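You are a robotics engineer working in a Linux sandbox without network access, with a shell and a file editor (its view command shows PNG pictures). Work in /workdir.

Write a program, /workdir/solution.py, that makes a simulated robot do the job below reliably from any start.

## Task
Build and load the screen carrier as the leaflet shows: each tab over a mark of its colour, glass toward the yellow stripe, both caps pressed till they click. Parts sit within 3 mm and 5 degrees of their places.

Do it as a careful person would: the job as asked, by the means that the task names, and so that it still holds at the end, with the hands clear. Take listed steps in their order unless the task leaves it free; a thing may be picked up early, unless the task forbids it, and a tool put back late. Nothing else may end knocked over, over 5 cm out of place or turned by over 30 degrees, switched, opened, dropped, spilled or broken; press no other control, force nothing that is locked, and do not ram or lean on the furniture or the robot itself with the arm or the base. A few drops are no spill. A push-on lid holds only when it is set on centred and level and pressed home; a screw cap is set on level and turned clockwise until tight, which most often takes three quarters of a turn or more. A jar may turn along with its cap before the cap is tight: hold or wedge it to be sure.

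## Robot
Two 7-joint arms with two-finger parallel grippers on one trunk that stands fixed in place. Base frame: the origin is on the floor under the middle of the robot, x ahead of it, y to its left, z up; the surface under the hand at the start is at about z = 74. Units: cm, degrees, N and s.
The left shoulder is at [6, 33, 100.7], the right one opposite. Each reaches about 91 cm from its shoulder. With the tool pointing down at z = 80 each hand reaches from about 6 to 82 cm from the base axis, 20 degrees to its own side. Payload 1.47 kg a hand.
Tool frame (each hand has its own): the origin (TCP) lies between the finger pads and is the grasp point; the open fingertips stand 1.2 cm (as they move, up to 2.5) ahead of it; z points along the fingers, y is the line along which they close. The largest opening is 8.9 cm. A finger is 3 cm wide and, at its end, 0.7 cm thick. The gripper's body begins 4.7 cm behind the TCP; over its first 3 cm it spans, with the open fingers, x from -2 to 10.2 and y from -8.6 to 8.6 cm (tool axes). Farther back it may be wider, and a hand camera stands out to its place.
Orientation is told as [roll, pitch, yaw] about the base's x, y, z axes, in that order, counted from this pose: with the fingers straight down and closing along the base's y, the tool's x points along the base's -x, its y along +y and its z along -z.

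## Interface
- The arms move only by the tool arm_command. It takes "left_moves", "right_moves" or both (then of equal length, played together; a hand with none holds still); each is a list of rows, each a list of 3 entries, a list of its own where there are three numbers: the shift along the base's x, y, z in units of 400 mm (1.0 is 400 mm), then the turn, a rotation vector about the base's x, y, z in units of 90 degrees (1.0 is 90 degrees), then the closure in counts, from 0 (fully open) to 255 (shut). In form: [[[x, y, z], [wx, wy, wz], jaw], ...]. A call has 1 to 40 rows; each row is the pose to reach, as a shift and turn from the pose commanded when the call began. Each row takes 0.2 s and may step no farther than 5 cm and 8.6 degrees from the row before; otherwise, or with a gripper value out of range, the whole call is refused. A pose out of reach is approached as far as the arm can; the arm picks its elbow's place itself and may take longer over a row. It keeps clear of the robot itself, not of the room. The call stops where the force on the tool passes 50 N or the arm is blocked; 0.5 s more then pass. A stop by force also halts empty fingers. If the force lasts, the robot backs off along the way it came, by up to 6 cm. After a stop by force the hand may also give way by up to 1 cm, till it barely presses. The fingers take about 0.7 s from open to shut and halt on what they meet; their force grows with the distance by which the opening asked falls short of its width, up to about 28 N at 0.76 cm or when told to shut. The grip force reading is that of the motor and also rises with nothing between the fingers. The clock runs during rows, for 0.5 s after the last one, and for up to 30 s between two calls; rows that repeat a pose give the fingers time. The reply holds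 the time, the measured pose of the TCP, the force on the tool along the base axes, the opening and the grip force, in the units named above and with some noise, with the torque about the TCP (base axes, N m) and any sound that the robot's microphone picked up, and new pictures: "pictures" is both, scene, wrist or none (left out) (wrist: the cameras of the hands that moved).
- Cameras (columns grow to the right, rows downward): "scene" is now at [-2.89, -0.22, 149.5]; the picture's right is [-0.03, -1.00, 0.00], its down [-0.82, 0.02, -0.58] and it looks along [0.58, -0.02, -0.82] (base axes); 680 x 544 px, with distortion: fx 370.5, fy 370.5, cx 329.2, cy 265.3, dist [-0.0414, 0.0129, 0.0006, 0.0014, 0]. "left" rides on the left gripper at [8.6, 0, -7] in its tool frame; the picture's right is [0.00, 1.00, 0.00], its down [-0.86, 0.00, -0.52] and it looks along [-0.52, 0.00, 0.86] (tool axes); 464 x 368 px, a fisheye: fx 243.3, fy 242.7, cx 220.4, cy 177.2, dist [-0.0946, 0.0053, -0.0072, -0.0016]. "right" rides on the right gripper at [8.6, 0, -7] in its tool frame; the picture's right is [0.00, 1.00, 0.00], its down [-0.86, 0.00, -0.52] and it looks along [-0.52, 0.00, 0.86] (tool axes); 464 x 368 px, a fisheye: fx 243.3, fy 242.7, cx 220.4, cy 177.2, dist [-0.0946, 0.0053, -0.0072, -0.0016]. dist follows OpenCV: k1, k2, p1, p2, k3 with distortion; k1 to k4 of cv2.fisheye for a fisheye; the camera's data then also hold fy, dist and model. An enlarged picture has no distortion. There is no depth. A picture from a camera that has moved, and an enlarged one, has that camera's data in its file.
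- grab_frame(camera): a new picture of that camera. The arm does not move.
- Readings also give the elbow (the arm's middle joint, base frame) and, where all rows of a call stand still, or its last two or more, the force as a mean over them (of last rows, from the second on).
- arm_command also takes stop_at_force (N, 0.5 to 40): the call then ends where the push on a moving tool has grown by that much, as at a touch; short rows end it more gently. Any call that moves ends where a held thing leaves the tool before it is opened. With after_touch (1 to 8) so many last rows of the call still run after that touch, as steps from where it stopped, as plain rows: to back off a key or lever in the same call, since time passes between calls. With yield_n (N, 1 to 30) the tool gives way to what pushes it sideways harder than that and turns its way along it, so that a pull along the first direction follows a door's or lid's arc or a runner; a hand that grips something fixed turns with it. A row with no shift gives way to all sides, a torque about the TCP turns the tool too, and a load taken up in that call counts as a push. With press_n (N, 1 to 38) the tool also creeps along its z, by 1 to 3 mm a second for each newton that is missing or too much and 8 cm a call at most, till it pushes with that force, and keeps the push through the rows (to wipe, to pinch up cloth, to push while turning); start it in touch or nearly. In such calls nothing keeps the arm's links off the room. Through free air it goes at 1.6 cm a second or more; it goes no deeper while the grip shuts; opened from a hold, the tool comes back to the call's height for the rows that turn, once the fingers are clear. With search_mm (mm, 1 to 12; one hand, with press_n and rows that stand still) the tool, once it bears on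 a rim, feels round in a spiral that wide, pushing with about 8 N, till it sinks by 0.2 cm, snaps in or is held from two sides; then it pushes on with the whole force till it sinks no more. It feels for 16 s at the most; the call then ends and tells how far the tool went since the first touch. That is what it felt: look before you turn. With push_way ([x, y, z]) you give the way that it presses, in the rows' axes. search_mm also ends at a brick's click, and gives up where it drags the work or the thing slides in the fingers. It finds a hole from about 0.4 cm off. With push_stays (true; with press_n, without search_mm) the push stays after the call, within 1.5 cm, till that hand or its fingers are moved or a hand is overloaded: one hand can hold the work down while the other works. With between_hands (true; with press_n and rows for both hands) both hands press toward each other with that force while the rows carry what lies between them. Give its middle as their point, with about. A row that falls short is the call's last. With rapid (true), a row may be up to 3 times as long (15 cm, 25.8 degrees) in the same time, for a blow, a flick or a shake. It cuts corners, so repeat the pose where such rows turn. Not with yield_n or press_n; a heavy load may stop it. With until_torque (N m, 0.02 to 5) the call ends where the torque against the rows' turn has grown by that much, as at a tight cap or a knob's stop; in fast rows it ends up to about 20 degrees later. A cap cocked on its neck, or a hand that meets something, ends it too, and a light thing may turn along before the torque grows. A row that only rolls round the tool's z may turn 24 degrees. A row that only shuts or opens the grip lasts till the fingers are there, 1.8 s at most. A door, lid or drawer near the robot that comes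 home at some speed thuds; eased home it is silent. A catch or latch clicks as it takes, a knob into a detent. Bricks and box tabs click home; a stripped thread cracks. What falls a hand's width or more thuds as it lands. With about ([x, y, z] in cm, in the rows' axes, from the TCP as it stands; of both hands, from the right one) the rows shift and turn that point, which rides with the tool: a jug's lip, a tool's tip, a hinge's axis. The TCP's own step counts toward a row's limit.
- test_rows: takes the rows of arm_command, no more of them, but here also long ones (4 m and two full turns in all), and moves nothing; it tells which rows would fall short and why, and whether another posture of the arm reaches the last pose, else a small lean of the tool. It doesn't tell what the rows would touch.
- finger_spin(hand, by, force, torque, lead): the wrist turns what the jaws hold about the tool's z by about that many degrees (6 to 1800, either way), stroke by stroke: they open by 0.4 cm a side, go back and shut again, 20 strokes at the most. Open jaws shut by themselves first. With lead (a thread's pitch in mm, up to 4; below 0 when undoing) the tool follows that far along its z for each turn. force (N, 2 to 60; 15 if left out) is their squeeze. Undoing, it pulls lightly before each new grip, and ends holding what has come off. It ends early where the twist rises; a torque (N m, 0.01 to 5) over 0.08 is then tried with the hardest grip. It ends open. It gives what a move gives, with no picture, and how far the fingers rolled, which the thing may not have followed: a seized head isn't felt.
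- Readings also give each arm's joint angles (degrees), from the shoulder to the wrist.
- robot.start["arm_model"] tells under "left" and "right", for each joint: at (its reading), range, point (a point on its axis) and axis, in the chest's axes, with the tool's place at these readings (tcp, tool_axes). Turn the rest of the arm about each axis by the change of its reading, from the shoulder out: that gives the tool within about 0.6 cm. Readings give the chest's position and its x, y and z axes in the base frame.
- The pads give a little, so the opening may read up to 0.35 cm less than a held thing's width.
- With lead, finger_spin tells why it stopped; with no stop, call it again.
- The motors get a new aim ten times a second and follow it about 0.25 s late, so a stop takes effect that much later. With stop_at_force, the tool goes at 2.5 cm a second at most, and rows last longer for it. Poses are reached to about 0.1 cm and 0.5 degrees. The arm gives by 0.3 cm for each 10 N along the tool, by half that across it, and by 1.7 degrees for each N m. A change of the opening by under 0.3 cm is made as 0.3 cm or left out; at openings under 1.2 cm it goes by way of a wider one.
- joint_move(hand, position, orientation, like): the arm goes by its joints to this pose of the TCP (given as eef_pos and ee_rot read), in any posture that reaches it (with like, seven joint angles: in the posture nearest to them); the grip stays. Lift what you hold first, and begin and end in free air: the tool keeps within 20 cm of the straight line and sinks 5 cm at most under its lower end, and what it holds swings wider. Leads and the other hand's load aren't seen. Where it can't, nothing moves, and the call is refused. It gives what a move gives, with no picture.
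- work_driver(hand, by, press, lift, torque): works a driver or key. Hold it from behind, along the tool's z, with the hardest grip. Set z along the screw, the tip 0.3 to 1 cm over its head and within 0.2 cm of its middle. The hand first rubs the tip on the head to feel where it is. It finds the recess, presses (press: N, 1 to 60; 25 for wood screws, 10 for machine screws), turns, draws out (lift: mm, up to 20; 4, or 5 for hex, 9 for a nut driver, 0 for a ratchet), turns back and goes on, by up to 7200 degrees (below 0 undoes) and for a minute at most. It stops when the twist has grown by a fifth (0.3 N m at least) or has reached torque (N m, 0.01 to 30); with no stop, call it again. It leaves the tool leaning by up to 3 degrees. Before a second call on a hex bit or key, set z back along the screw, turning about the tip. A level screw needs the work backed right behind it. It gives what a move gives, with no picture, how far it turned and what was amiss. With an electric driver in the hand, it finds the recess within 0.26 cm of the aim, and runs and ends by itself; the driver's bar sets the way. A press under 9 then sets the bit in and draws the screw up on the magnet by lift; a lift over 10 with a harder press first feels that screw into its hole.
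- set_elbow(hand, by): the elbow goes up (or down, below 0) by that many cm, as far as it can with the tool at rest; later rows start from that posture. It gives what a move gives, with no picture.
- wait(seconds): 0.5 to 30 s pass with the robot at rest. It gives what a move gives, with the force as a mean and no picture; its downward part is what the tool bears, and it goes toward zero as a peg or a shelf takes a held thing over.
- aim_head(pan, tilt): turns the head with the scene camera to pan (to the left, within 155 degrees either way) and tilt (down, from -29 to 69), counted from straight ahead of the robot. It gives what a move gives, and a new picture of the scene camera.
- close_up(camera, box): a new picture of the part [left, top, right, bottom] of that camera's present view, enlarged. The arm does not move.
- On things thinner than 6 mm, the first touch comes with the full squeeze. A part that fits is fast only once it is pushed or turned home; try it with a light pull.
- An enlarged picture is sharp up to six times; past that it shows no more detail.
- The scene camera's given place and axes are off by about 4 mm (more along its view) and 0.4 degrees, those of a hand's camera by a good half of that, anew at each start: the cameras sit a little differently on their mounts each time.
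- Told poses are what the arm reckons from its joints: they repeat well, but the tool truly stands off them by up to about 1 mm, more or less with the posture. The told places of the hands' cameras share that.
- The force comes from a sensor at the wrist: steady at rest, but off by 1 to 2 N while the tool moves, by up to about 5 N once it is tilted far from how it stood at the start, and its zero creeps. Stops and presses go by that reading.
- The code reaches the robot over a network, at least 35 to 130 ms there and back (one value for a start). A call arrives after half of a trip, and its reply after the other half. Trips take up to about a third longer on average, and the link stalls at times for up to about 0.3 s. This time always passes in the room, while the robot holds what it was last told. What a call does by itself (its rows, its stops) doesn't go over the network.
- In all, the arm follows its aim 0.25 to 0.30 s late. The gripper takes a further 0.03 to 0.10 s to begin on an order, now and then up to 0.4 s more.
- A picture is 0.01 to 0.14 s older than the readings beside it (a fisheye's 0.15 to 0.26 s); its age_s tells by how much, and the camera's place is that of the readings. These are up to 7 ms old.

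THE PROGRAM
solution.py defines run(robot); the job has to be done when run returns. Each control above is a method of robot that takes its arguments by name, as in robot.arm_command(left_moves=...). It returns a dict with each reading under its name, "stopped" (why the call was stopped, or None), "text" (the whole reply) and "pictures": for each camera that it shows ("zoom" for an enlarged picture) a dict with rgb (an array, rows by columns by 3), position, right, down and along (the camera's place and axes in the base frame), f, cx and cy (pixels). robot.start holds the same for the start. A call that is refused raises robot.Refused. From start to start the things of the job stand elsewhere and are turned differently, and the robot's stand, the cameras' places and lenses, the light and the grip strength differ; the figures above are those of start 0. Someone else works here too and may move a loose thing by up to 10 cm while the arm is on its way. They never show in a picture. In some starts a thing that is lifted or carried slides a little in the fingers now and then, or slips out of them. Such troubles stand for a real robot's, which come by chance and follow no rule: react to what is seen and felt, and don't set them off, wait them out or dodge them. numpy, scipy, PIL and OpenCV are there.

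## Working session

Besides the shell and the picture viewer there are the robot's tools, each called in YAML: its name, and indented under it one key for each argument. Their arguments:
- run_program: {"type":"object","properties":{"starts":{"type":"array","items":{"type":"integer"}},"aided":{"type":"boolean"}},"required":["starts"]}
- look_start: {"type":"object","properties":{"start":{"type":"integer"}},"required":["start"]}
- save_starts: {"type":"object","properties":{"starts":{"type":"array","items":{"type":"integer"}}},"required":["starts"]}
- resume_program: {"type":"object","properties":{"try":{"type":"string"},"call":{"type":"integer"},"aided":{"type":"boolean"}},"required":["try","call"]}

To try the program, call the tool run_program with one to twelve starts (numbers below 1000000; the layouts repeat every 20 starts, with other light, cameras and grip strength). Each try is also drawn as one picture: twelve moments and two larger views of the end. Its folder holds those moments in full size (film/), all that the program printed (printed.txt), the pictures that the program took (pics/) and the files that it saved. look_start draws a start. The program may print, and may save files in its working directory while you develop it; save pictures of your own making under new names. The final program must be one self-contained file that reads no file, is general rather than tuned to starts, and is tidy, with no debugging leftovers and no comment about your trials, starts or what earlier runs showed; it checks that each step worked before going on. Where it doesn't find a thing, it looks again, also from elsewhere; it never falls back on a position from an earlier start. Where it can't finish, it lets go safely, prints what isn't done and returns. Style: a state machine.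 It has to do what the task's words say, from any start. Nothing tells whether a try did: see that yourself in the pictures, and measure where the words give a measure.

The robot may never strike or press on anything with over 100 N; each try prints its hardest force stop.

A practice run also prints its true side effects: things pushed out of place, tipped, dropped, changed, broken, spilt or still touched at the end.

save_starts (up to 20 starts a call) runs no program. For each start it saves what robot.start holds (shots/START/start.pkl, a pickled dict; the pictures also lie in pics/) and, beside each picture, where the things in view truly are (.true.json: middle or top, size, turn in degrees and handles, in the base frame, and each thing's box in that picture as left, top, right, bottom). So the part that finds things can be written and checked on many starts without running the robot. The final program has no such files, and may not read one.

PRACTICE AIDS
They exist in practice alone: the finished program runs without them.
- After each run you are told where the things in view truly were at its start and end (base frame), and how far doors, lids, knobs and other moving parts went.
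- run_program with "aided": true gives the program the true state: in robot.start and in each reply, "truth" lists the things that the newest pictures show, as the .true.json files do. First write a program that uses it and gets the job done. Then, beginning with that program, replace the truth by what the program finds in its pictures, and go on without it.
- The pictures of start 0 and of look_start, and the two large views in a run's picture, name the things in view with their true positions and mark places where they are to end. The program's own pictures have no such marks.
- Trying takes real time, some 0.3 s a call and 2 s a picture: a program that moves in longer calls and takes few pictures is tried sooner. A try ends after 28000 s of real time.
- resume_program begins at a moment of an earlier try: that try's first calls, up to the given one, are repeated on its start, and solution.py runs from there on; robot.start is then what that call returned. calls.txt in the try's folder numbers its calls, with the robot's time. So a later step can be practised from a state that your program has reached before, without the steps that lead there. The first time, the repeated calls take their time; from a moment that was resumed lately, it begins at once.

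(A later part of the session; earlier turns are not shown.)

```bash
cd /workdir; wc -l src/*.py; cat src/f_bench.py
```

```text
   133 src/a_geometry.py
   327 src/b_vision.py
   122 src/b_volume.py
   275 src/c_parts.py
   260 src/d_arm.py
   192 src/e_plan.py
   251 src/e_rescue.py
   231 src/f_bench.py
   218 src/f_fallen.py
   534 src/g_job.py
  2543 total
# ---------------------------------------------------------------- what is where

LEVEL = (0.5, 0.5, 0.0, 3.0, 0.0, 0.0)
FROM_AFAR = (1.0, 1.0, 1.0, 3.0, 0.3, 0.3)
TABLE_MIDDLE, TABLE_REACH = np.array([62.0, 0.0, TABLE]), (38.0, 68.0)
SURE = 0.5


def look_for(picture, patches, edges, guess, reach, turns, freedom=LEVEL, cell=0.2, least=0.35):
    """Searches round the guess by colour, then fits the edges. Returns None if they don't agree."""
    for _, pose in search(picture, patches, guess[:3, 3], reach, heading(guess) + np.array(turns), cell, least=least):
        sight = fit([picture], edges, pose, freedom, 3 * cell)
        if sight.support > SURE:
            return sight
    return None


def search_table(picture, kind, least):
    """The poses in which parts of this kind seem to stand waiting."""
    found = search(picture, kind.patches, TABLE_MIDDLE + (0, 0, kind.rest), TABLE_REACH, kind.headings,
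                   min(0.3, kind.size[0] / 11), 12, (kind.size[0], 2.5), least)
    return [pose for _, pose in found]


def is_new(pose, known):
    return all(distance(pose, each) > 2.0 for each in known)


def facing(picture, panel):
    """The exact pose of a standing panel, which looks much the same when turned round or moved on by a rib."""
    for shifts in ((0.0, -0.3, 0.3, -0.6, 0.6), SLOTS[2:5]):
        guesses = [panel @ frame(x=along, yaw=turn) for along in shifts for turn in (0, 180)]
        sights = [fit([picture], PANEL.edges, guess, LEVEL, 0.3) for guess in guesses]
        panel = max(sights, key=lambda sight: sight.support).pose
    return panel


def see_load(picture, kind, tool, held):
    """The part's pose in the tool's frame, for it may have slid down or turned between the fingers."""
    if kind.is_screen or kind is CAP:
        return held
    pinch = inverse(held) @ frame(z=1.5)
    guesses = [tool @ held @ pinch @ frame(pitch=pitch) @ inverse(pinch) @ frame(z=-slid)
               for slid in (0.0, 0.6, 1.2) for pitch in (0.0, -4.0, 4.0) if slid or not pitch]
    sights = [fit([picture], kind.edges, guess, (0.2, 0.05, 0.4, 0.3, 3.0, 0.0), 0.3) for guess in guesses]
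    best = max(sights, key=lambda sight: sight.support + 0.1 * (sight is sights[0]))
    return inverse(tool) @ best.pose if best.support > SURE else held


class Bench:
    """What is known of the things on the table, and how pictures bring it up to date."""

    def __init__(self):
        self.todo, self.built, self.loose = leaflet_steps(), [], []
        self.base = self.holder = self.rack = self.leaflet = None
        self.vacant = []    # parts that a closer look did not bear out

    def carrier(self):
        return [Part(BASE, np.eye(4)), *self.built]

    @property
    def panels_lean(self):
        """They do so in their grooves till a rail holds them."""
        return not any(part.kind is RAIL for part in self.built)

    def screens(self):
        return [part for part in self.loose if part.kind.is_screen]

    def standing_screens(self):
        """Those in the holder and those in the carrier."""
        return self.screens() + [Part(part.kind, self.base @ part.pose) for part in self.built if part.kind.is_screen]

    def missing(self, kind):
        return sum(step.kind is kind for step in self.todo) - sum(part.kind is kind for part in self.loose)

    def fixtures(self):
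        known = ((HOLDER, self.holder), (RACK, self.rack), (LEAFLET, self.leaflet))
        return ([Part(part.kind, self.base @ part.pose) for part in self.carrier()]
                + [Part(kind, pose) for kind, pose in known if pose is not None])

    @property
    def ahead(self):
        """How far from the robot the row of things stands, which is well inside the table's edge."""
        return np.median([part.pose[0, 3] for part in self.fixtures() if part.kind in (BASE, HOLDER, RACK)])

    def obstacles(self):
        return boxes_of(self.fixtures())

    def surroundings(self, part):
        """Everything that is known, but for this part."""
        return [Part(GROUND, np.eye(4)), *self.fixtures(), *(each for each in self.loose if each is not part)]

    def goal(self, seat):
        return Goal(seat.kind, self.base @ seat.pose, boxes_of(self.carrier(), self.base))

    def fill(self, seat, part):
        self.loose.remove(part)
        self.todo.remove(seat)
        self.built.append(seat)

    def forget(self, part):
        self.loose.remove(part)
        self.vacant.append(part)

    def find_base(self, picture, guess, reach, turns, cell=0.4):
        frame_parts = [part for part in self.carrier() if part.kind in (BASE, PANEL, RAIL)]
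        for _, pose in search(picture, patches_of(frame_parts), guess[:3, 3], reach,
                              heading(guess) + np.array(turns), cell, least=0.2):
            return self.follow_base(picture, pose) or self.follow_base(picture, pose, FROM_AFAR)
        return False

    def follow_base(self, picture, guess, freedom=LEVEL):
        """Refines the carrier's pose from a picture that shows it close to the guess."""
        rigid = [part for part in self.carrier() if part.kind in (BASE, PANEL, RAIL)]
        rigid = rigid[:1] if self.panels_lean else rigid
        sight = fit([picture.behind(boxes_of(self.built, guess))], edges_of(rigid), guess, freedom, 0.5)
        if sight.support > SURE:
            self.base = levelled(sight.pose, TABLE)
        return sight.support > SURE

    def place_holder(self, pose):
        for screen in self.screens():
            screen.pose = pose @ inverse(self.holder) @ screen.pose
        self.holder = pose

    def stock(self):
        return [Part(screen.kind, inverse(self.holder) @ screen.pose) for screen in self.screens()]

    def find_holder(self, picture):
        rim = [each for each in HOLDER.patches if each[0] == "table"]
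        patches = HOLDER.patches if self.holder is None else rim + patches_of(self.stock())
        for _, pose in search(picture, patches, TABLE_MIDDLE, TABLE_REACH, np.arange(0, 360, 2), 0.3, 4, (8, 8), 0.1):
            if distance(pose, self.base) > 16:
                self.holder = pose
                self.loose = [part for part in self.loose if not part.kind.is_screen]
                self.loose += [Part(part.kind, pose @ part.pose) for part in screens_in_holder(picture, pose)]
                return

    def take_stock(self, picture):
        """Looks for those things whose places are not known."""
        picture = picture.behind(boxes_of(self.built, self.base))
        if self.leaflet is None:
            for _, pose in search(picture, LEAFLET.patches, (self.base[0, 3] + 28, 0.0, TABLE), (16, 30),
                                  np.arange(-30, 31, 2), 0.4, least=0.55):
                self.leaflet = pose @ frame(x=-1.5) @ LEAFLET_LEAN
        if any(self.missing(kind) for kind in SCREENS.values()):
            self.find_holder(picture)
        for kind in filter(self.missing, (PANEL, RAIL, BAR, CAP)):
            for pose in search_table(picture, kind, kind.least):
                known = [part.pose for part in self.loose + self.vacant if part.kind is kind]
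                if self.missing(kind) > 0 and is_new(pose, known):
                    self.loose.append(Part(kind, pose))
        racked = [part.pose for part in self.loose if part.kind in (PANEL, RAIL)]
        if self.rack is None and len(racked) == 4:
            self.rack = frame(*np.mean(racked, axis=0)[:2, 3], TABLE, heading(racked[-1]))

    def follow_part(self, picture, part):
        """Refines a loose part's pose from close by. Tells whether it is still there."""
        kind = part.kind
        turns, leeway = ([0], 0.0) if kind is CAP else (range(-14, 15), 2.0)
        for turn in (0, 180)[:1 + (kind is PANEL)]:
            sight = look_for(picture, kind.patches, kind.edges, part.pose @ frame(yaw=turn), 3.2, turns,
                             (0.5, 0.5, 0, leeway, 0, 0), 0.1, 0.6)
            if sight:
                part.pose = facing(picture, sight.pose) if kind is PANEL else sight.pose
                return True
        return False

    def follow_screen(self, picture, screen):
        """Refines the poses of the holder and of a screen in it.

        Returns how far the screen's top leans off its slot, or None if they are not there.
        """
        stock = self.stock()
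        yaw = heading(along_lines(picture, raised(self.holder, 5.0), 16.0, 21.0, np.arange(-5, 5.1, 0.25)))
        for _, pose in search(picture, patches_of(stock), self.holder[:3, 3], 1.4, [yaw], 0.1, least=0.15):
            holder = fit([picture.behind(boxes_of(stock, pose))], edges_of([Part(HOLDER, np.eye(4)), *stock]),
                         pose, (0.5, 0.5, 0, 0, 0, 0), 0.6)
            if holder.support > SURE / 2:
                self.place_holder(holder.pose)
                tab = fit([picture], screen.kind.edges, screen.pose, (0.3, 0.6, 0, 0, 0, 0), 0.7)
                if tab.support > SURE:
                    along, across, _ = (inverse(screen.pose) @ tab.pose)[:3, 3]
                    screen.pose = screen.pose @ frame(x=along)
                    return 0.85 * across * screen.pose[:3, 1]
        return None

    def see_panel(self, picture, seat):
        """The best fit of a panel that stands in its groove and may lean."""
        return max((fit([picture], PANEL.edges, self.base @ seat.pose @ frame(y=lean), (0.15, 0.3, 0, 0.3, 0, 0), 0.25)
                    for lean in (0.0, 0.3, 0.6)), key=lambda sight: sight.support * sight.visible)

    def sits(self, picture, seat):
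        """Whether the picture shows the part down in its seat."""
        beyond = picture.behind(boxes_of([seat], self.base))
        if not self.follow_base(beyond, self.base):
            self.find_base(beyond, self.base, 12.0, range(-10, 11, 2))
        picture, target = picture.behind(boxes_of(self.built, self.base)), self.base @ seat.pose
        if seat.kind is PANEL:
            target = self.see_panel(picture, seat).pose
        sight = fit([picture], seat.kind.edges, target, (0.2, 0.1, 0.3, 0.3, 1.0, 0.0), 0.4)
        _, _, height, _, pitch, _ = unframe(inverse(target) @ sight.pose)
        return sight.support > SURE and abs(height) < 0.65 and abs(pitch) < 2.5

    def is_seated(self, pose, seat):
        """Whether a part in this pose is in its seat."""
        kind, play = seat.kind, 0.5 + 0.4 * (seat.kind is PANEL)
        ends = np.array([(-0.5, 0.0, 0.0), (0.5, 0.0, 0.0)]) * kind.size[0]
        offsets = [inverse(self.base @ seat.pose) @ pose @ frame(yaw=turn) for turn in kind.turns]
        return any(norm(carry(offset, ends) - ends).max() < play and offset[2, 2] > 0.98 for offset in offsets)

    def way_in(self, picture, seat):
        """The poses by which a part goes from above its seat into it, as the picture shows the carrier."""
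        kind, target = seat.kind, self.base @ seat.pose
        if kind is RAIL and self.panels_lean:
            front, back = ((self.see_panel(picture, panel).pose - self.base @ panel.pose)[:3, 3] @ target[:3, 0]
                           for panel in sorted(self.built[:2], key=lambda panel: -panel.pose[1, 3]))
            return rail_way(target, *np.clip((0.85 * front, 1.15 * back), -0.52, 0.52))
        if kind is PANEL:
            return panel_way(target)
        if kind.is_screen:
            return screen_way(target, kind)
        if kind in (BAR, CAP):
            hidden = picture.behind(boxes_of(self.built, self.base))
            far, near = (fit([hidden], RAIL.edges, self.base @ rail.pose, (0.1, 0.1, 0, 0.3, 0, 0), 0.3).pose[:3, 3]
                         for rail in self.built[2:4])
            place = (far + near) / 2 + (far - near) * seat.pose[0, 3] / (2 * PIN_SPACING)
            target = frame(*place[:2], target[2, 3], bearing(far - near))
        return [raised(target, kind.entry + HOVER), target]
```

```bash
cd /workdir; cat src/g_job.py
```

```text
# ---------------------------------------------------------------- the job

VIEW_HEIGHT = TABLE + 15.2
OVER_A_HEAP = TABLE + 20.0
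SAG = 2.5       # by so much a part may hang lower in the fingers than it was taken
STATIONS = [(0, 0, 90), (-10, 0, 90), (0, 10, 180), (0, -10, 180), (-10, 0, 270), (0, 0, 270)]
NUDGES = [(0.0, 0.0, 0.0), (0.0, 0.0, 0.0), (-0.2, 0.0, 0.0), (0.2, 0.0, 0.0), (0.0, 0.1, 0.0), (0.0, -0.1, 0.0),
          (0.0, 0.0, 0.5), (0.0, 0.0, -0.5), (0.2, 0.1, -0.5), (-0.2, -0.1, 0.5), (0.2, -0.1, -0.5), (-0.2, 0.1, 0.5),
          (0.0, 0.2, 0.0), (0.0, -0.2, 0.0), (0.4, 0.0, 0.0), (-0.4, 0.0, 0.0)]    # along, across, yaw


class Job:
    """The state machine. Each state is a method that returns the state to go on with."""

    def __init__(self, robot):
        self.link = Link(robot)
        self.arms = {hand: Arm(self.link, hand) for hand in SHOULDERS}
        self.bench = Bench()
        self.scene_correction = np.eye(4)
        self.arm = self.part = self.seat = self.plan = self.lean = self.way = self.push = self.berth = None
        self.span, self.drag = 0.0, np.zeros(3)
        self.failures, self.tried = Counter(), []
        self.random = np.random.default_rng(0)

    def run(self):
        state = self.find_base
        while state:
            try:
                state = state()
            except Dropped:
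                state = self.recover
            except (Trouble, self.link.robot.Refused) as trouble:
                state = self.give_up(trouble)

    def again(self, state, reason, limit=4):
        """Goes back to a state, unless the same thing has gone wrong too often in this step."""
        self.failures[reason] += 1
        if self.failures[reason] > limit:
            raise Trouble(reason)
        return state

    def use(self, hand, clear=CLEAR_HEIGHT):
        self.arms[other(hand)].park(clear)
        self.arm = self.arms[hand]

    @property
    def load(self):
        return self.arm and self.arm.load

    @property
    def meeting(self):
        """How far ahead a part is held up in the air: within easy reach, yet over the table."""
        return np.clip(self.bench.ahead, 48.0, 61.0)

    def check_hold(self):
        if self.arm.opening < self.span - 0.2 - 0.04 * self.span:
            raise Dropped

    # ------------------------------------------------------------ looking over the table

    def head_view(self, points, pieces=1):
        """A picture from the head, enlarged to these points."""
        view = Picture(self.link.call("aim_head", pan=0.0, tilt=48.0)["pictures"]["scene"])
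        pixels = view.project(points)
        (left, top), (right, bottom) = np.clip([pixels.min(0), pixels.max(0)], 0, view.rgb.shape[1::-1])
        cuts = np.linspace(left + 4, right - 4, pieces + 1)
        boxes = [[int(start - 4), int(top), int(end + 4), int(bottom)] for start, end in zip(cuts, cuts[1:])]
        picture = stitched([self.link.call("close_up", camera="scene", box=each)["pictures"]["zoom"] for each in boxes])
        picture.pose = picture.pose @ self.scene_correction
        return picture

    def overview(self, clear=CLEAR_HEIGHT):
        """The whole table, with both arms out of the way."""
        for arm in self.arms.values():
            arm.park(clear)
        return self.head_view([(30, 62, TABLE), (30, -62, TABLE), (105, 0, TABLE + 6)], 3)

    def views(self):
        """Pictures of the table: from the head, then from each hand at several places."""
        yield self.overview()
        if not self.load:
            for hand, shoulder in SHOULDERS.items():
                self.use(hand)
                for x, y in ((70, 0.9), (62, 1.5), (45, 1.2), (45, 0.3), (66, 0.2)):
                    place = np.array([x, y * shoulder[1], TABLE + 24])
                    tool = frame(*place, bearing(place - shoulder) + 180, 20.0) @ DOWN
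                    self.arm.travel(within_reach(hand, tool), opening=FULL_OPENING)
                    yield self.arm.look()

    def look_round(self, place, first, scale):
        """Pictures of a place on the table from four sides."""
        place = np.array([*place[:2], TABLE + 3.0])
        self.use(min(SHOULDERS, key=lambda hand: norm(SHOULDERS[hand] - place)), OVER_A_HEAP)
        arm, pictures = self.arm, []
        for side in range(first, 360, 90):
            eye = place + scale * (15.0 * direction(bearing(place - SHOULDERS[arm.hand]) + side) + (0.0, 0.0, 26.0))
            arm.travel(plan_view(arm.hand, eye, place, arm.pose, self.bench.obstacles()), FULL_OPENING, OVER_A_HEAP)
            pictures.append(arm.look())
        return pictures

    def find_base(self):
        for picture in self.views():
            if self.bench.find_base(picture, frame(*TABLE_MIDDLE), (30, 45), range(0, 360, 3)):
                return self.calibrate if not self.bench.built and not self.load else self.align
        raise Trouble("the base is not to be seen")

    def calibrate(self):
        """Each hand sees the base from several sides, which tells how the cameras sit on their mounts."""
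        bench = self.bench
        for hand, shoulder in SHOULDERS.items():
            self.use(hand)
            middle, sights = frame(*bench.base[:2, 3], VIEW_HEIGHT, bearing(bench.base[:3, 3] - shoulder)), []
            for out, aside, roll in STATIONS:
                tool = middle @ frame(out, aside, 0.0, roll) @ frame(x=3.0) @ DOWN
                self.arm.travel(within_reach(hand, tool, 63.0), opening=FULL_OPENING)
                sights.append(look_for(self.arm.look(), BASE.patches, BASE.edges, bench.base, 3.0, range(-4, 5),
                                       (0.5, 0.5, 0.3, 2.0, 0.5, 0.5)))
            solution = all(sights) and hand_eye([each.matches[0] for each in sights], levelled(sights[-1].pose, TABLE))
            if not solution:
                return self.again(self.find_base, "the hands do not see the base where it should be")
            bench.base, correction = solution
            self.arm.camera_correction = self.arm.camera_correction @ correction
        return self.arrange

    def arrange(self):
        """Lines the head's camera up with the hands, and decides whether the base must come nearer."""
        bench, picture = self.bench, self.overview()
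        seen = look_for(picture, BASE.patches, BASE.edges, bench.base, 3.5, range(-3, 4), FROM_AFAR, 0.3)
        if not seen:
            return self.again(self.find_base, "the head does not see the base where it should be")
        correction = inverse(picture.pose) @ bench.base @ inverse(seen.pose) @ picture.pose
        self.scene_correction, picture.pose = self.scene_correction @ correction, picture.pose @ correction
        bench.take_stock(picture)
        self.drag = plan_drag(bench.holder, bench.screens()) if bench.screens() else np.zeros(3)
        parts = [Part(part.kind, shifted(part.pose, self.drag * part.kind.is_screen)) for part in bench.loose]
        self.berth = plan_berth(picture, bench.base, parts, bench.todo)
        return self.choose

    def survey(self):
        """Looks for the parts that the next step needs. One that is nowhere to be seen may have fallen over."""
        bench, kind = self.bench, self.seat.kind
        for picture in self.views():
            bench.take_stock(picture)
            if bench.missing(kind) <= 0:
                return self.choose
        self.part = next((part for part in bench.vacant if part.kind is kind), Part(kind, frame(*TABLE_MIDDLE)))
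        bench.loose.append(self.part)
        bench.vacant.clear()
        return self.again(self.recover, f"a {kind.name} is not to be seen")

    # ------------------------------------------------------------ taking a part

    def choose(self):
        """Picks the part, the hand and the grip for the leaflet's next step."""
        bench = self.bench
        if not bench.todo:
            return self.finish
        self.seat, kind = bench.todo[0], bench.todo[0].kind
        parts = [part for part in bench.loose if part.kind is kind]
        if self.drag.any():
            self.part, self.plan = plan_drag_grip(bench.screens())
        elif bench.missing(kind) > 0:
            return self.survey
        elif not bench.built:
            self.part, self.seat, self.plan = plan_first_panel(parts, bench.todo[:2], bench.base, self.berth)
        else:
            seats = [Part(kind, bench.base @ step.pose) for step in bench.todo if step.kind is kind]
            things = bench.fixtures() + bench.loose if kind in (BAR, CAP) else ()
            self.part, _, self.plan = plan_kind(parts, seats, things, bench.standing_screens())[0]
        if self.plan.cost >= IMPOSSIBLE:
            return self.recover
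        self.use(self.plan.hand)
        return self.find_screen if self.part.kind.is_screen else self.find_part

    def afresh(self, reason):
        """Goes for a part again. If that has not helped twice, it may no longer stand as it should."""
        if self.failures[reason] >= 2 and not self.drag.any():
            return self.again(self.recover, reason, 6)
        if self.part.kind.is_screen:
            self.bench.find_holder(self.overview())
        return self.again(self.choose, reason, 6)

    def view_from(self, tool):
        return within_reach(self.arm.hand, raised(tool, max(0.0, VIEW_HEIGHT - tool[2, 3])))

    def beside(self, tool):
        """A screen is seen from beside its plane, where its tab shows its face."""
        aside = tool[:3, 1] * np.sign(tool[:3, 1] @ (SHOULDERS[self.arm.hand] - tool[:3, 3]))
        return shifted(tool, 6 * aside - 3 * tool[:3, 0])

    def find_part(self):
        self.arm.travel(self.view_from(self.part.pose @ self.plan.grip), opening=FULL_OPENING)
        self.lean, before, reason = np.zeros(3), self.part.pose, f"the {self.part.kind.name} is not where it was seen"
        if not self.bench.follow_part(self.arm.look(), self.part):
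            self.bench.forget(self.part)
            return self.again(self.survey, reason, 6)
        moved = mismatch(self.part.kind, before, self.part.pose) > 1.8
        return self.again(self.choose, reason, 6) if moved else self.grasp

    def find_screen(self):
        view = self.view_from(self.beside(self.part.pose @ self.plan.grip))
        self.arm.travel(view, opening=self.part.kind.openings[0])
        self.lean = self.bench.follow_screen(self.arm.look(), self.part)
        return self.afresh(f"the {self.part.kind.name} is not where it was seen") if self.lean is None else self.grasp

    def grasp(self):
        arm, kind = self.arm, self.part.kind
        tool = self.part.pose @ self.plan.grip
        above = within_reach(arm.hand, raised(shifted(tool, self.lean), self.plan.depth + 1.0))
        arm.grip(kind.openings[0])
        arm.travel(above)
        arm.settle(above)
        blocked = arm.feel(shifted(tool, self.lean), force=6.0)
        if blocked and kind.is_screen:      # narrower and over the slot, the fingers pass a leaning neighbour
            arm.grip(0.8, by=(0.0, 0.0, 0.1) - self.lean)
            blocked, self.lean = arm.feel(tool, force=6.0), np.zeros(3)
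        if not blocked:
            arm.grip(0.0, by=-self.lean)
        if blocked or not arm.pinches(kind.size[1]):
            arm.grip(kind.openings[0])
            arm.move(above)
            return self.afresh(f"the fingers miss the {kind.name}")
        if self.drag.any():
            return self.drag_holder
        x, _, z, _, pitch, _ = unframe(inverse(arm.pose) @ tool)
        arm.load, self.span = Part(kind, frame(x, 0.0, z, pitch=pitch) @ inverse(self.plan.seat_grip)), kind.size[1]
        arm.move(within_reach(arm.hand, raised(arm.aim, 2.0)), pace=0.7, rest=0)
        return self.align

    def drag_holder(self):
        """Draws the holder nearer by its nearest screen, so that the farthest comes within reach."""
        arm, start = self.arm, self.arm.pose
        arm.feel(shifted(arm.aim, self.drag), force=14.0, pace=0.4)
        moved = (arm.pose - start)[:3, 3] * (1, 1, 0)
        arm.grip(self.part.kind.openings[0], by=(arm.pose - arm.aim)[:3, 3])
        arm.move(raised(arm.aim, 5.0), pace=1.0, rest=0)
        self.bench.place_holder(shifted(self.bench.holder, moved))
        self.drag = np.zeros(3)
        return self.choose

    # ------------------------------------------------------------ setting it in

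    def align(self):
        """Holds the part over its seat, and sees both in one picture."""
        arm, bench, kind = self.arm, self.bench, self.seat.kind
        height = kind.entry + HOVER + {CAP: 2.0, RAIL: 5.0 * bench.panels_lean}.get(kind, 0.0)
        view = raised(bench.base @ self.seat.pose @ inverse(arm.load.pose), height)
        if kind is BAR:
            view = shifted(view, 3.5 * view[:3, 1])
        arm.travel(within_reach(arm.hand, raised(view, SAG)))
        self.check_hold()
        if arm.move(within_reach(arm.hand, view), pace=0.5, stop_at_force=4.5):
            return self.again(self.inspect, f"the {kind.name} slides in the fingers")
        picture = arm.look()
        before, arm.load.pose = arm.load.pose, see_load(picture, kind, arm.pose, arm.load.pose)
        if mismatch(kind, before, arm.load.pose) > 1.0:
            return self.again(self.inspect, f"the {kind.name} slides in the fingers")
        picture = picture.behind(boxes_of([arm.load], arm.pose))
        if not bench.follow_base(picture, bench.base):
            return self.again(self.find_base, "the carrier is not where it was seen")
        self.way = bench.way_in(picture, self.seat)
        return self.insert

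    def insert(self):
        arm, kind, target = self.arm, self.seat.kind, self.way[-1]
        reason = f"the {kind.name} does not go in"
        along, across, yaw = NUDGES[self.failures[reason] % len(NUDGES)]
        nudge = target @ frame(along, across, 0.0, yaw) @ inverse(target)
        above, *way, home = [nudge @ pose @ inverse(arm.load.pose) for pose in self.way]
        arm.move(above, pace=1.5)
        arm.settle(above)
        arm.feel(*way, raised(home, -0.3), force=4.5 if kind.is_screen else 10.0, pace=0.35)
        if kind.is_screen:
            self.ease_in(way, home)
        if kind is CAP and 0.4 < (arm.pose - home)[2, 3] < 1.5:
            arm.move(arm.aim, press_n=10.0, search_mm=4.0, push_way=[0.0, 0.0, -1.0])
        if (arm.pose - home)[2, 3] < 0.2 + 0.3 * kind.entry:
            return self.slide_base if kind is PANEL and distance(self.bench.base, self.berth) > 2.0 else self.release
        arm.move(raised(arm.aim, (above - arm.aim)[2, 3]), pace=1.0)
        doubtful = self.failures[reason] % 4 == 2
        reassess = self.gauge if kind is CAP else self.inspect
        return self.again(reassess if doubtful else self.align, reason, 2 * len(NUDGES))

    def ease_in(self, way, home):
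        """Goes on with a screen that has only met the wall of its slot early, or rubs in both slots."""
        arm, along = self.arm, self.way[-1][:3, 0]
        if 4.0 < (arm.pose - home)[2, 3] < 5.4:
            foot = arm.load.pose @ frame(z=-arm.load.kind.size[2])
            early = np.clip(((arm.pose - way[1]) @ foot)[:3, 3] @ along, -0.35, 0.0) * along
            rest = [shifted(pose, early) for pose in way[2:]]
            arm.feel(*rest, shifted(raised(home, -0.3), early / 2), force=4.5, pace=0.35)
        short = (arm.pose - home)[2, 3]
        if 1.0 < short < 4.0:
            arm.feel(raised(arm.aim, -short), force=9.0)

    def gauge(self):
        """Touches the bar with the cap, to feel how far it has slid down between the fingers."""
        arm = self.arm
        inward = -3.5 * np.sign(self.seat.pose[0, 3]) * self.bench.base[:3, 0]
        on_bar = shifted(self.way[-1], inward) @ inverse(arm.load.pose)
        arm.move(raised(arm.aim, 1.0), raised(on_bar, (arm.aim - on_bar)[2, 3] + 1.0), pace=1.0)
        if arm.feel(raised(on_bar, -1.0), force=3.0, pace=0.2):
            arm.load.pose = inverse(raised(on_bar, (arm.pose - on_bar)[2, 3])) @ on_bar @ arm.load.pose
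        return self.align

    def slide_base(self):
        """Draws the base to its berth by the panel in its groove; step by step, for a steady pull jams it."""
        arm, bench, start = self.arm, self.bench, self.arm.pose
        slide = (self.berth - bench.base)[:3, 3]
        with suppress(Dropped):
            for pose in glide(start, shifted(start, slide + 0.3 * unit(slide)), 0.5):
                if arm.move(raised(pose, 0.1), rest=0) or norm(arm.force) > 14.0:
                    break
        moved = (arm.pose - start)[:3, 3] * (1, 1, 0) - 0.15 * unit(slide)
        arm.move(shifted(start, moved))
        bench.base, self.way = shifted(bench.base, moved), [shifted(pose, moved) for pose in self.way]
        return self.release

    def release(self):
        arm, kind, u = self.arm, self.seat.kind, self.seat.pose[0, 3]
        beside_rail = kind.is_screen and abs(u) > SLOTS[-2] + 1.0
        away = -0.2 * np.sign(u) * beside_rail * self.bench.base[:3, 0]
        self.part.pose, arm.load = self.way[-1], None
        arm.grip(kind.openings[1], by=(arm.pose - arm.aim)[:3, 3] + away)
        arm.move(within_reach(arm.hand, raised(arm.aim, kind.depth + 1.0)), pace=1.0, rest=0)
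        return self.check

    def check(self):
        """Sees from above that the part sits in its place."""
        arm, bench, kind = self.arm, self.bench, self.seat.kind
        view = raised(arm.aim, 3.0)
        if kind.is_screen or kind is RAIL:
            arm.travel(self.view_from(self.beside(view)))
        else:
            arm.travel(self.view_from(view), FULL_OPENING)
        return self.secure if bench.sits(arm.look(), self.seat) else self.recover

    def secure(self):
        """A cap is pushed down its pin with the shut fingertips till it clicks."""
        if self.seat.kind is not CAP or "snap" in self.link.sounds:
            return self.tick_off
        hand, tool = plan_press(self.part.pose, self.arm.hand, self.arm.pose)
        self.use(hand)
        arm = self.arm
        arm.travel(raised(tool, 1.0), opening=0.0)
        arm.feel(raised(tool, -0.6), force=6.0)
        for _ in range(9):
            deeper = shifted(arm.aim, (*(tool - arm.pose)[:2, 3], -0.5))
            if "snap" in self.link.sounds or arm.force[2] > 42.0 or arm.move(deeper, pace=0.3, rest=0):
                break
        arm.move(raised(tool, 1.0), pace=0.7, rest=0)
        return self.check if "snap" in self.link.sounds else self.again(self.check, "the cap does not click", 3)

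    def tick_off(self):
        self.bench.fill(self.seat, self.part)
        self.failures, self.tried, self.link.sounds = Counter(), [], []
        return self.choose

    # ------------------------------------------------------------ getting a part back

    def recover(self):
        """Looks from all sides for a part that has left the fingers or does not sit as it should."""
        bench, part, kind = self.bench, self.part, self.part.kind
        expected = [part.pose, bench.base @ self.seat.pose]
        if self.load:
            expected.insert(0, self.arm.pose @ self.load.pose)
            self.arm.load = None
        pictures, searched, place, things = [], [], expected[0], bench.surroundings(part)
        scale, on_the_spot = (0.55, int(distance(place, expected[-1]) < 3.0)) if kind is CAP else (1.0, 2)
        for attempt in range(6):
            if attempt >= on_the_spot:
                place = spot(self.overview(OVER_A_HEAP), kind, expected, things, searched[-3:], self.random)
            searched.append(place)
            pictures = pictures[-4:] + self.look_round(place[:3, 3], 45 - 45 * (attempt % 2), scale)
            sight = locate(pictures, kind, [place, *expected], things, self.random, 24.0 * scale ** 2)
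            if not sight or sight.support < SURE or merit_of(sight) < 0.8:
                continue
            if bench.is_seated(laid_flat(kind, sight.pose), self.seat):
                part.pose = sight.pose
                return self.secure
            if merit_of(sight) > 1.5 and (kind is not CAP or sight.support > 0.68):
                part.pose = laid_flat(kind, sight.pose)
                if kind is CAP and stands_free(part, things):
                    part.pose = levelled(part.pose, TABLE + kind.rest)
                    return self.again(self.choose, "the cap cannot be put on")
                return self.again(self.salvage, f"the {kind.name} cannot be taken up again", 10)
        raise Trouble(f"the {kind.name} is lost from sight")

    def salvage(self):
        """Takes the part up as it lies, and draws it clear."""
        part, kind, things = self.part, self.part.kind, self.bench.surroundings(self.part)
        goal = self.bench.goal(self.seat)
        hand, grip = plan_salvage(goal, part.pose, boxes_of(things), self.tried)
        worth = grip.costs + 2.5 * len(self.tried) - 5.0
        self.push = kind is not CAP and plan_push(goal, part, things, self.tried, worth)
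        if self.push:
            return self.push_free
        if grip.costs >= IMPOSSIBLE:
            raise Trouble(f"the {kind.name} lies out of reach")
        tool, self.span = part.pose @ grip.tools, grip.spans
        self.tried.append(tool)
        arm = self.approach(hand, tool @ frame(z=-5.0), grip.openings)
        if self.take(arm, tool, grip):
            arm.load = Part(kind, pinched(kind, inverse(arm.pose) @ part.pose, self.span))
            if any(self.draw_out(ways_out(arm, self.span, things)[choice]) for choice in (0, 3, 6, 9)):
                self.tried = []
                return self.stand_cap if kind is CAP else self.inspect
            part.pose, arm.load = arm.pose @ arm.load.pose, None
        arm.grip(grip.openings)
        arm.feel(arm.aim @ frame(z=-5.0), force=9.0)
        return self.recover

    def approach(self, hand, tool, opening):
        """Brings a hand to a pose near the fallen part, which may stand higher than all else."""
        clear = max(CLEAR_HEIGHT, corners_of(boxes_of([self.part]))[:, 2].max() + 2.0)
        self.use(hand, clear)
        self.arm.travel(tool, opening, clear)
        return self.arm

    def draw_out(self, shifts):
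        """Tells whether the load came all the way without catching on something."""
        for shift in shifts:
            if self.arm.feel(shifted(self.arm.aim, shift), force=7.0):
                self.arm.move(shifted(self.arm.aim, -0.5 * unit(shift)))
                return False
        return True

    def push_free(self):
        """The fingers push the part along its length, out of the place that hems it in."""
        push, self.tried = self.push, [self.push.tool]
        on_table = corners_of(boxes_of([self.part]))[:, 2].max() < TABLE + BASE_SIZE[2]
        arm = self.approach(push.hand, raised(push.tool, 4.0), push.opening)
        arm.settle(arm.aim)
        if arm.feel(raised(push.tool, -1.0 if on_table else -0.4), force=3.5, pace=0.3) and not on_table:
            arm.move(raised(arm.aim, 0.1), rest=0)
        start = arm.pose
        if (start - push.tool)[2, 3] < 1.0:
            arm.feel(shifted(arm.aim, push.shift + unit(push.shift)), force=7.0 if on_table else 2.0, pace=0.3)
            self.part.pose = shifted(self.part.pose, (arm.pose - start)[:3, 3])
        arm.feel(shifted(arm.aim, -0.6 * unit(push.shift)), raised(arm.aim, 3.0), force=9.0)
        self.bench.find_base(self.overview(OVER_A_HEAP), self.bench.base, 6.0, range(-15, 16, 3))
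        return self.recover

    def stand_cap(self):
        """A cap is set down on the table, as upright as the grip allows, to be taken afresh."""
        self.set_down(righting(inverse(self.load.pose)[None])[0][0])
        return self.recover

    @staticmethod
    def take(arm, tool, grip):
        """Feels its way in along the fingers and shuts them. Tells whether they hold the part."""
        arm.settle(arm.aim)
        growth = fingertip(grip.spans) - fingertip(grip.openings)
        touched = arm.feel(tool @ frame(z=1.5 * growth), force=3.5, pace=0.4)
        short = (tool - arm.pose)[:3, 3] @ tool[:3, 2]
        if short > 0.7:
            return False
        arm.grip(0.0, by=-tool[:3, 2] * growth * (0.7 if touched else 1.0))
        return arm.pinches(grip.spans, 0.9)

    def inspect(self):
        """Shows the part to the head from both sides, to see how it sits between the fingers."""
        arm, kind, views = self.arm, self.part.kind, []
        tools = [frame(self.meeting, 0.3 * SHOULDERS[arm.hand][1], MEETING_HEIGHT, yaw) @ DOWN for yaw in (-90, 90)]
        for tool in sorted(tools, key=lambda tool: abs(posture(arm.hand, tool)[2] - arm.roll)):
            arm.travel(arm.lifted(tool, CLEAR_HEIGHT))
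            self.check_hold()
            room = [(pose, low - 3.0, high + 3.0) for pose, low, high in boxes_of([arm.load], arm.pose)]
            picture = self.head_view(corners_of(room))
            views.append(clues_in_hand(picture, arm.pose, self.span, self.bench.surroundings(self.part)))
        if not arm.pinches(self.span):
            arm.load.pose = see_wedged(views, arm.load, self.random)
            return self.hand_over
        flips = list(zip(*(see_in_hand(view, arm.load) for view in views)))
        sights = max(flips, key=lambda flip: sum(map(merit_of, flip)) + (flip is flips[0]))
        least = max(0.4, 0.75 * max(sight.support for sight in sights))
        seen = [sight.pose for sight in sights if sight.support > least] or [arm.load.pose]
        held = pinched(kind, halfway(seen[0], seen[-1]), self.span)
        holds = np.array([held @ frame(yaw=turn) for turn in kind.turns])
        goal = self.bench.goal(self.seat)
        costs = goal.directly(arm.hand, inverse(holds))
        arm.load.pose = holds[costs.argmin()]
        return self.align if costs.min() < goal.least_cost + HANDOVER else self.hand_over

    def hand_over(self):
        """The other hand takes the part by a better grip."""
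        giver, taker, kind = self.arm, self.arms[other(self.arm.hand)], self.part.kind
        grip, pose = plan_handover(self.bench.goal(self.seat), giver.hand, giver.load, self.span, self.meeting)
        if grip.costs >= IMPOSSIBLE:
            raise Trouble(f"the {kind.name} cannot be turned the right way")
        giver.travel(pose @ inverse(giver.load.pose))
        tool = giver.pose @ giver.load.pose @ grip.tools
        taker.travel(tool @ frame(z=-12.0), grip.openings)
        self.check_hold()
        if self.take(taker, tool, grip):
            taker.load = Part(kind, pinched(kind, inverse(taker.pose) @ giver.pose @ giver.load.pose, grip.spans))
            giver.load, self.arm, free, opening, self.span = None, taker, giver, self.span + 2.0, grip.spans
        else:
            free, opening = taker, grip.openings
        free.grip(opening)
        free.move(free.aim @ frame(z=-12.0), pace=1.5)
        free.park()
        return self.again(self.inspect, f"the hands cannot pass the {kind.name} on", 8)

    # ------------------------------------------------------------ the end

    def set_down(self, attitude):
        """Lays the load on a free spot of the table, with the tool in this attitude."""
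        arm = self.arm
        tool = plan_set_down(arm, attitude, self.bench.surroundings(self.part)[1:], self.bench.ahead)
        arm.travel(raised(tool, SAG + 0.5))
        arm.feel(raised(tool, -1.0), force=3.0, pace=0.12)
        self.part.pose, arm.load = arm.pose @ arm.load.pose, None
        arm.grip(self.span + 2.0)
        arm.move(arm.aim @ frame(z=-5.0), pace=1.0)

    def give_up(self, trouble):
        """Lets go safely and tells what is left to do."""
        print(f"Stopped because {trouble}. Not done:", ", ".join(step.kind.name for step in self.bench.todo))
        with suppress(Trouble, Dropped, self.link.robot.Refused):
            if self.load:
                self.set_down(DOWN)
        for arm in self.arms.values():
            with suppress(Trouble, Dropped, self.link.robot.Refused):
                arm.park(OVER_A_HEAP)

    def finish(self):
        for arm in self.arms.values():
            arm.park()
        print("The carrier is built and loaded.")


def run(robot):
    Job(robot).run()
```

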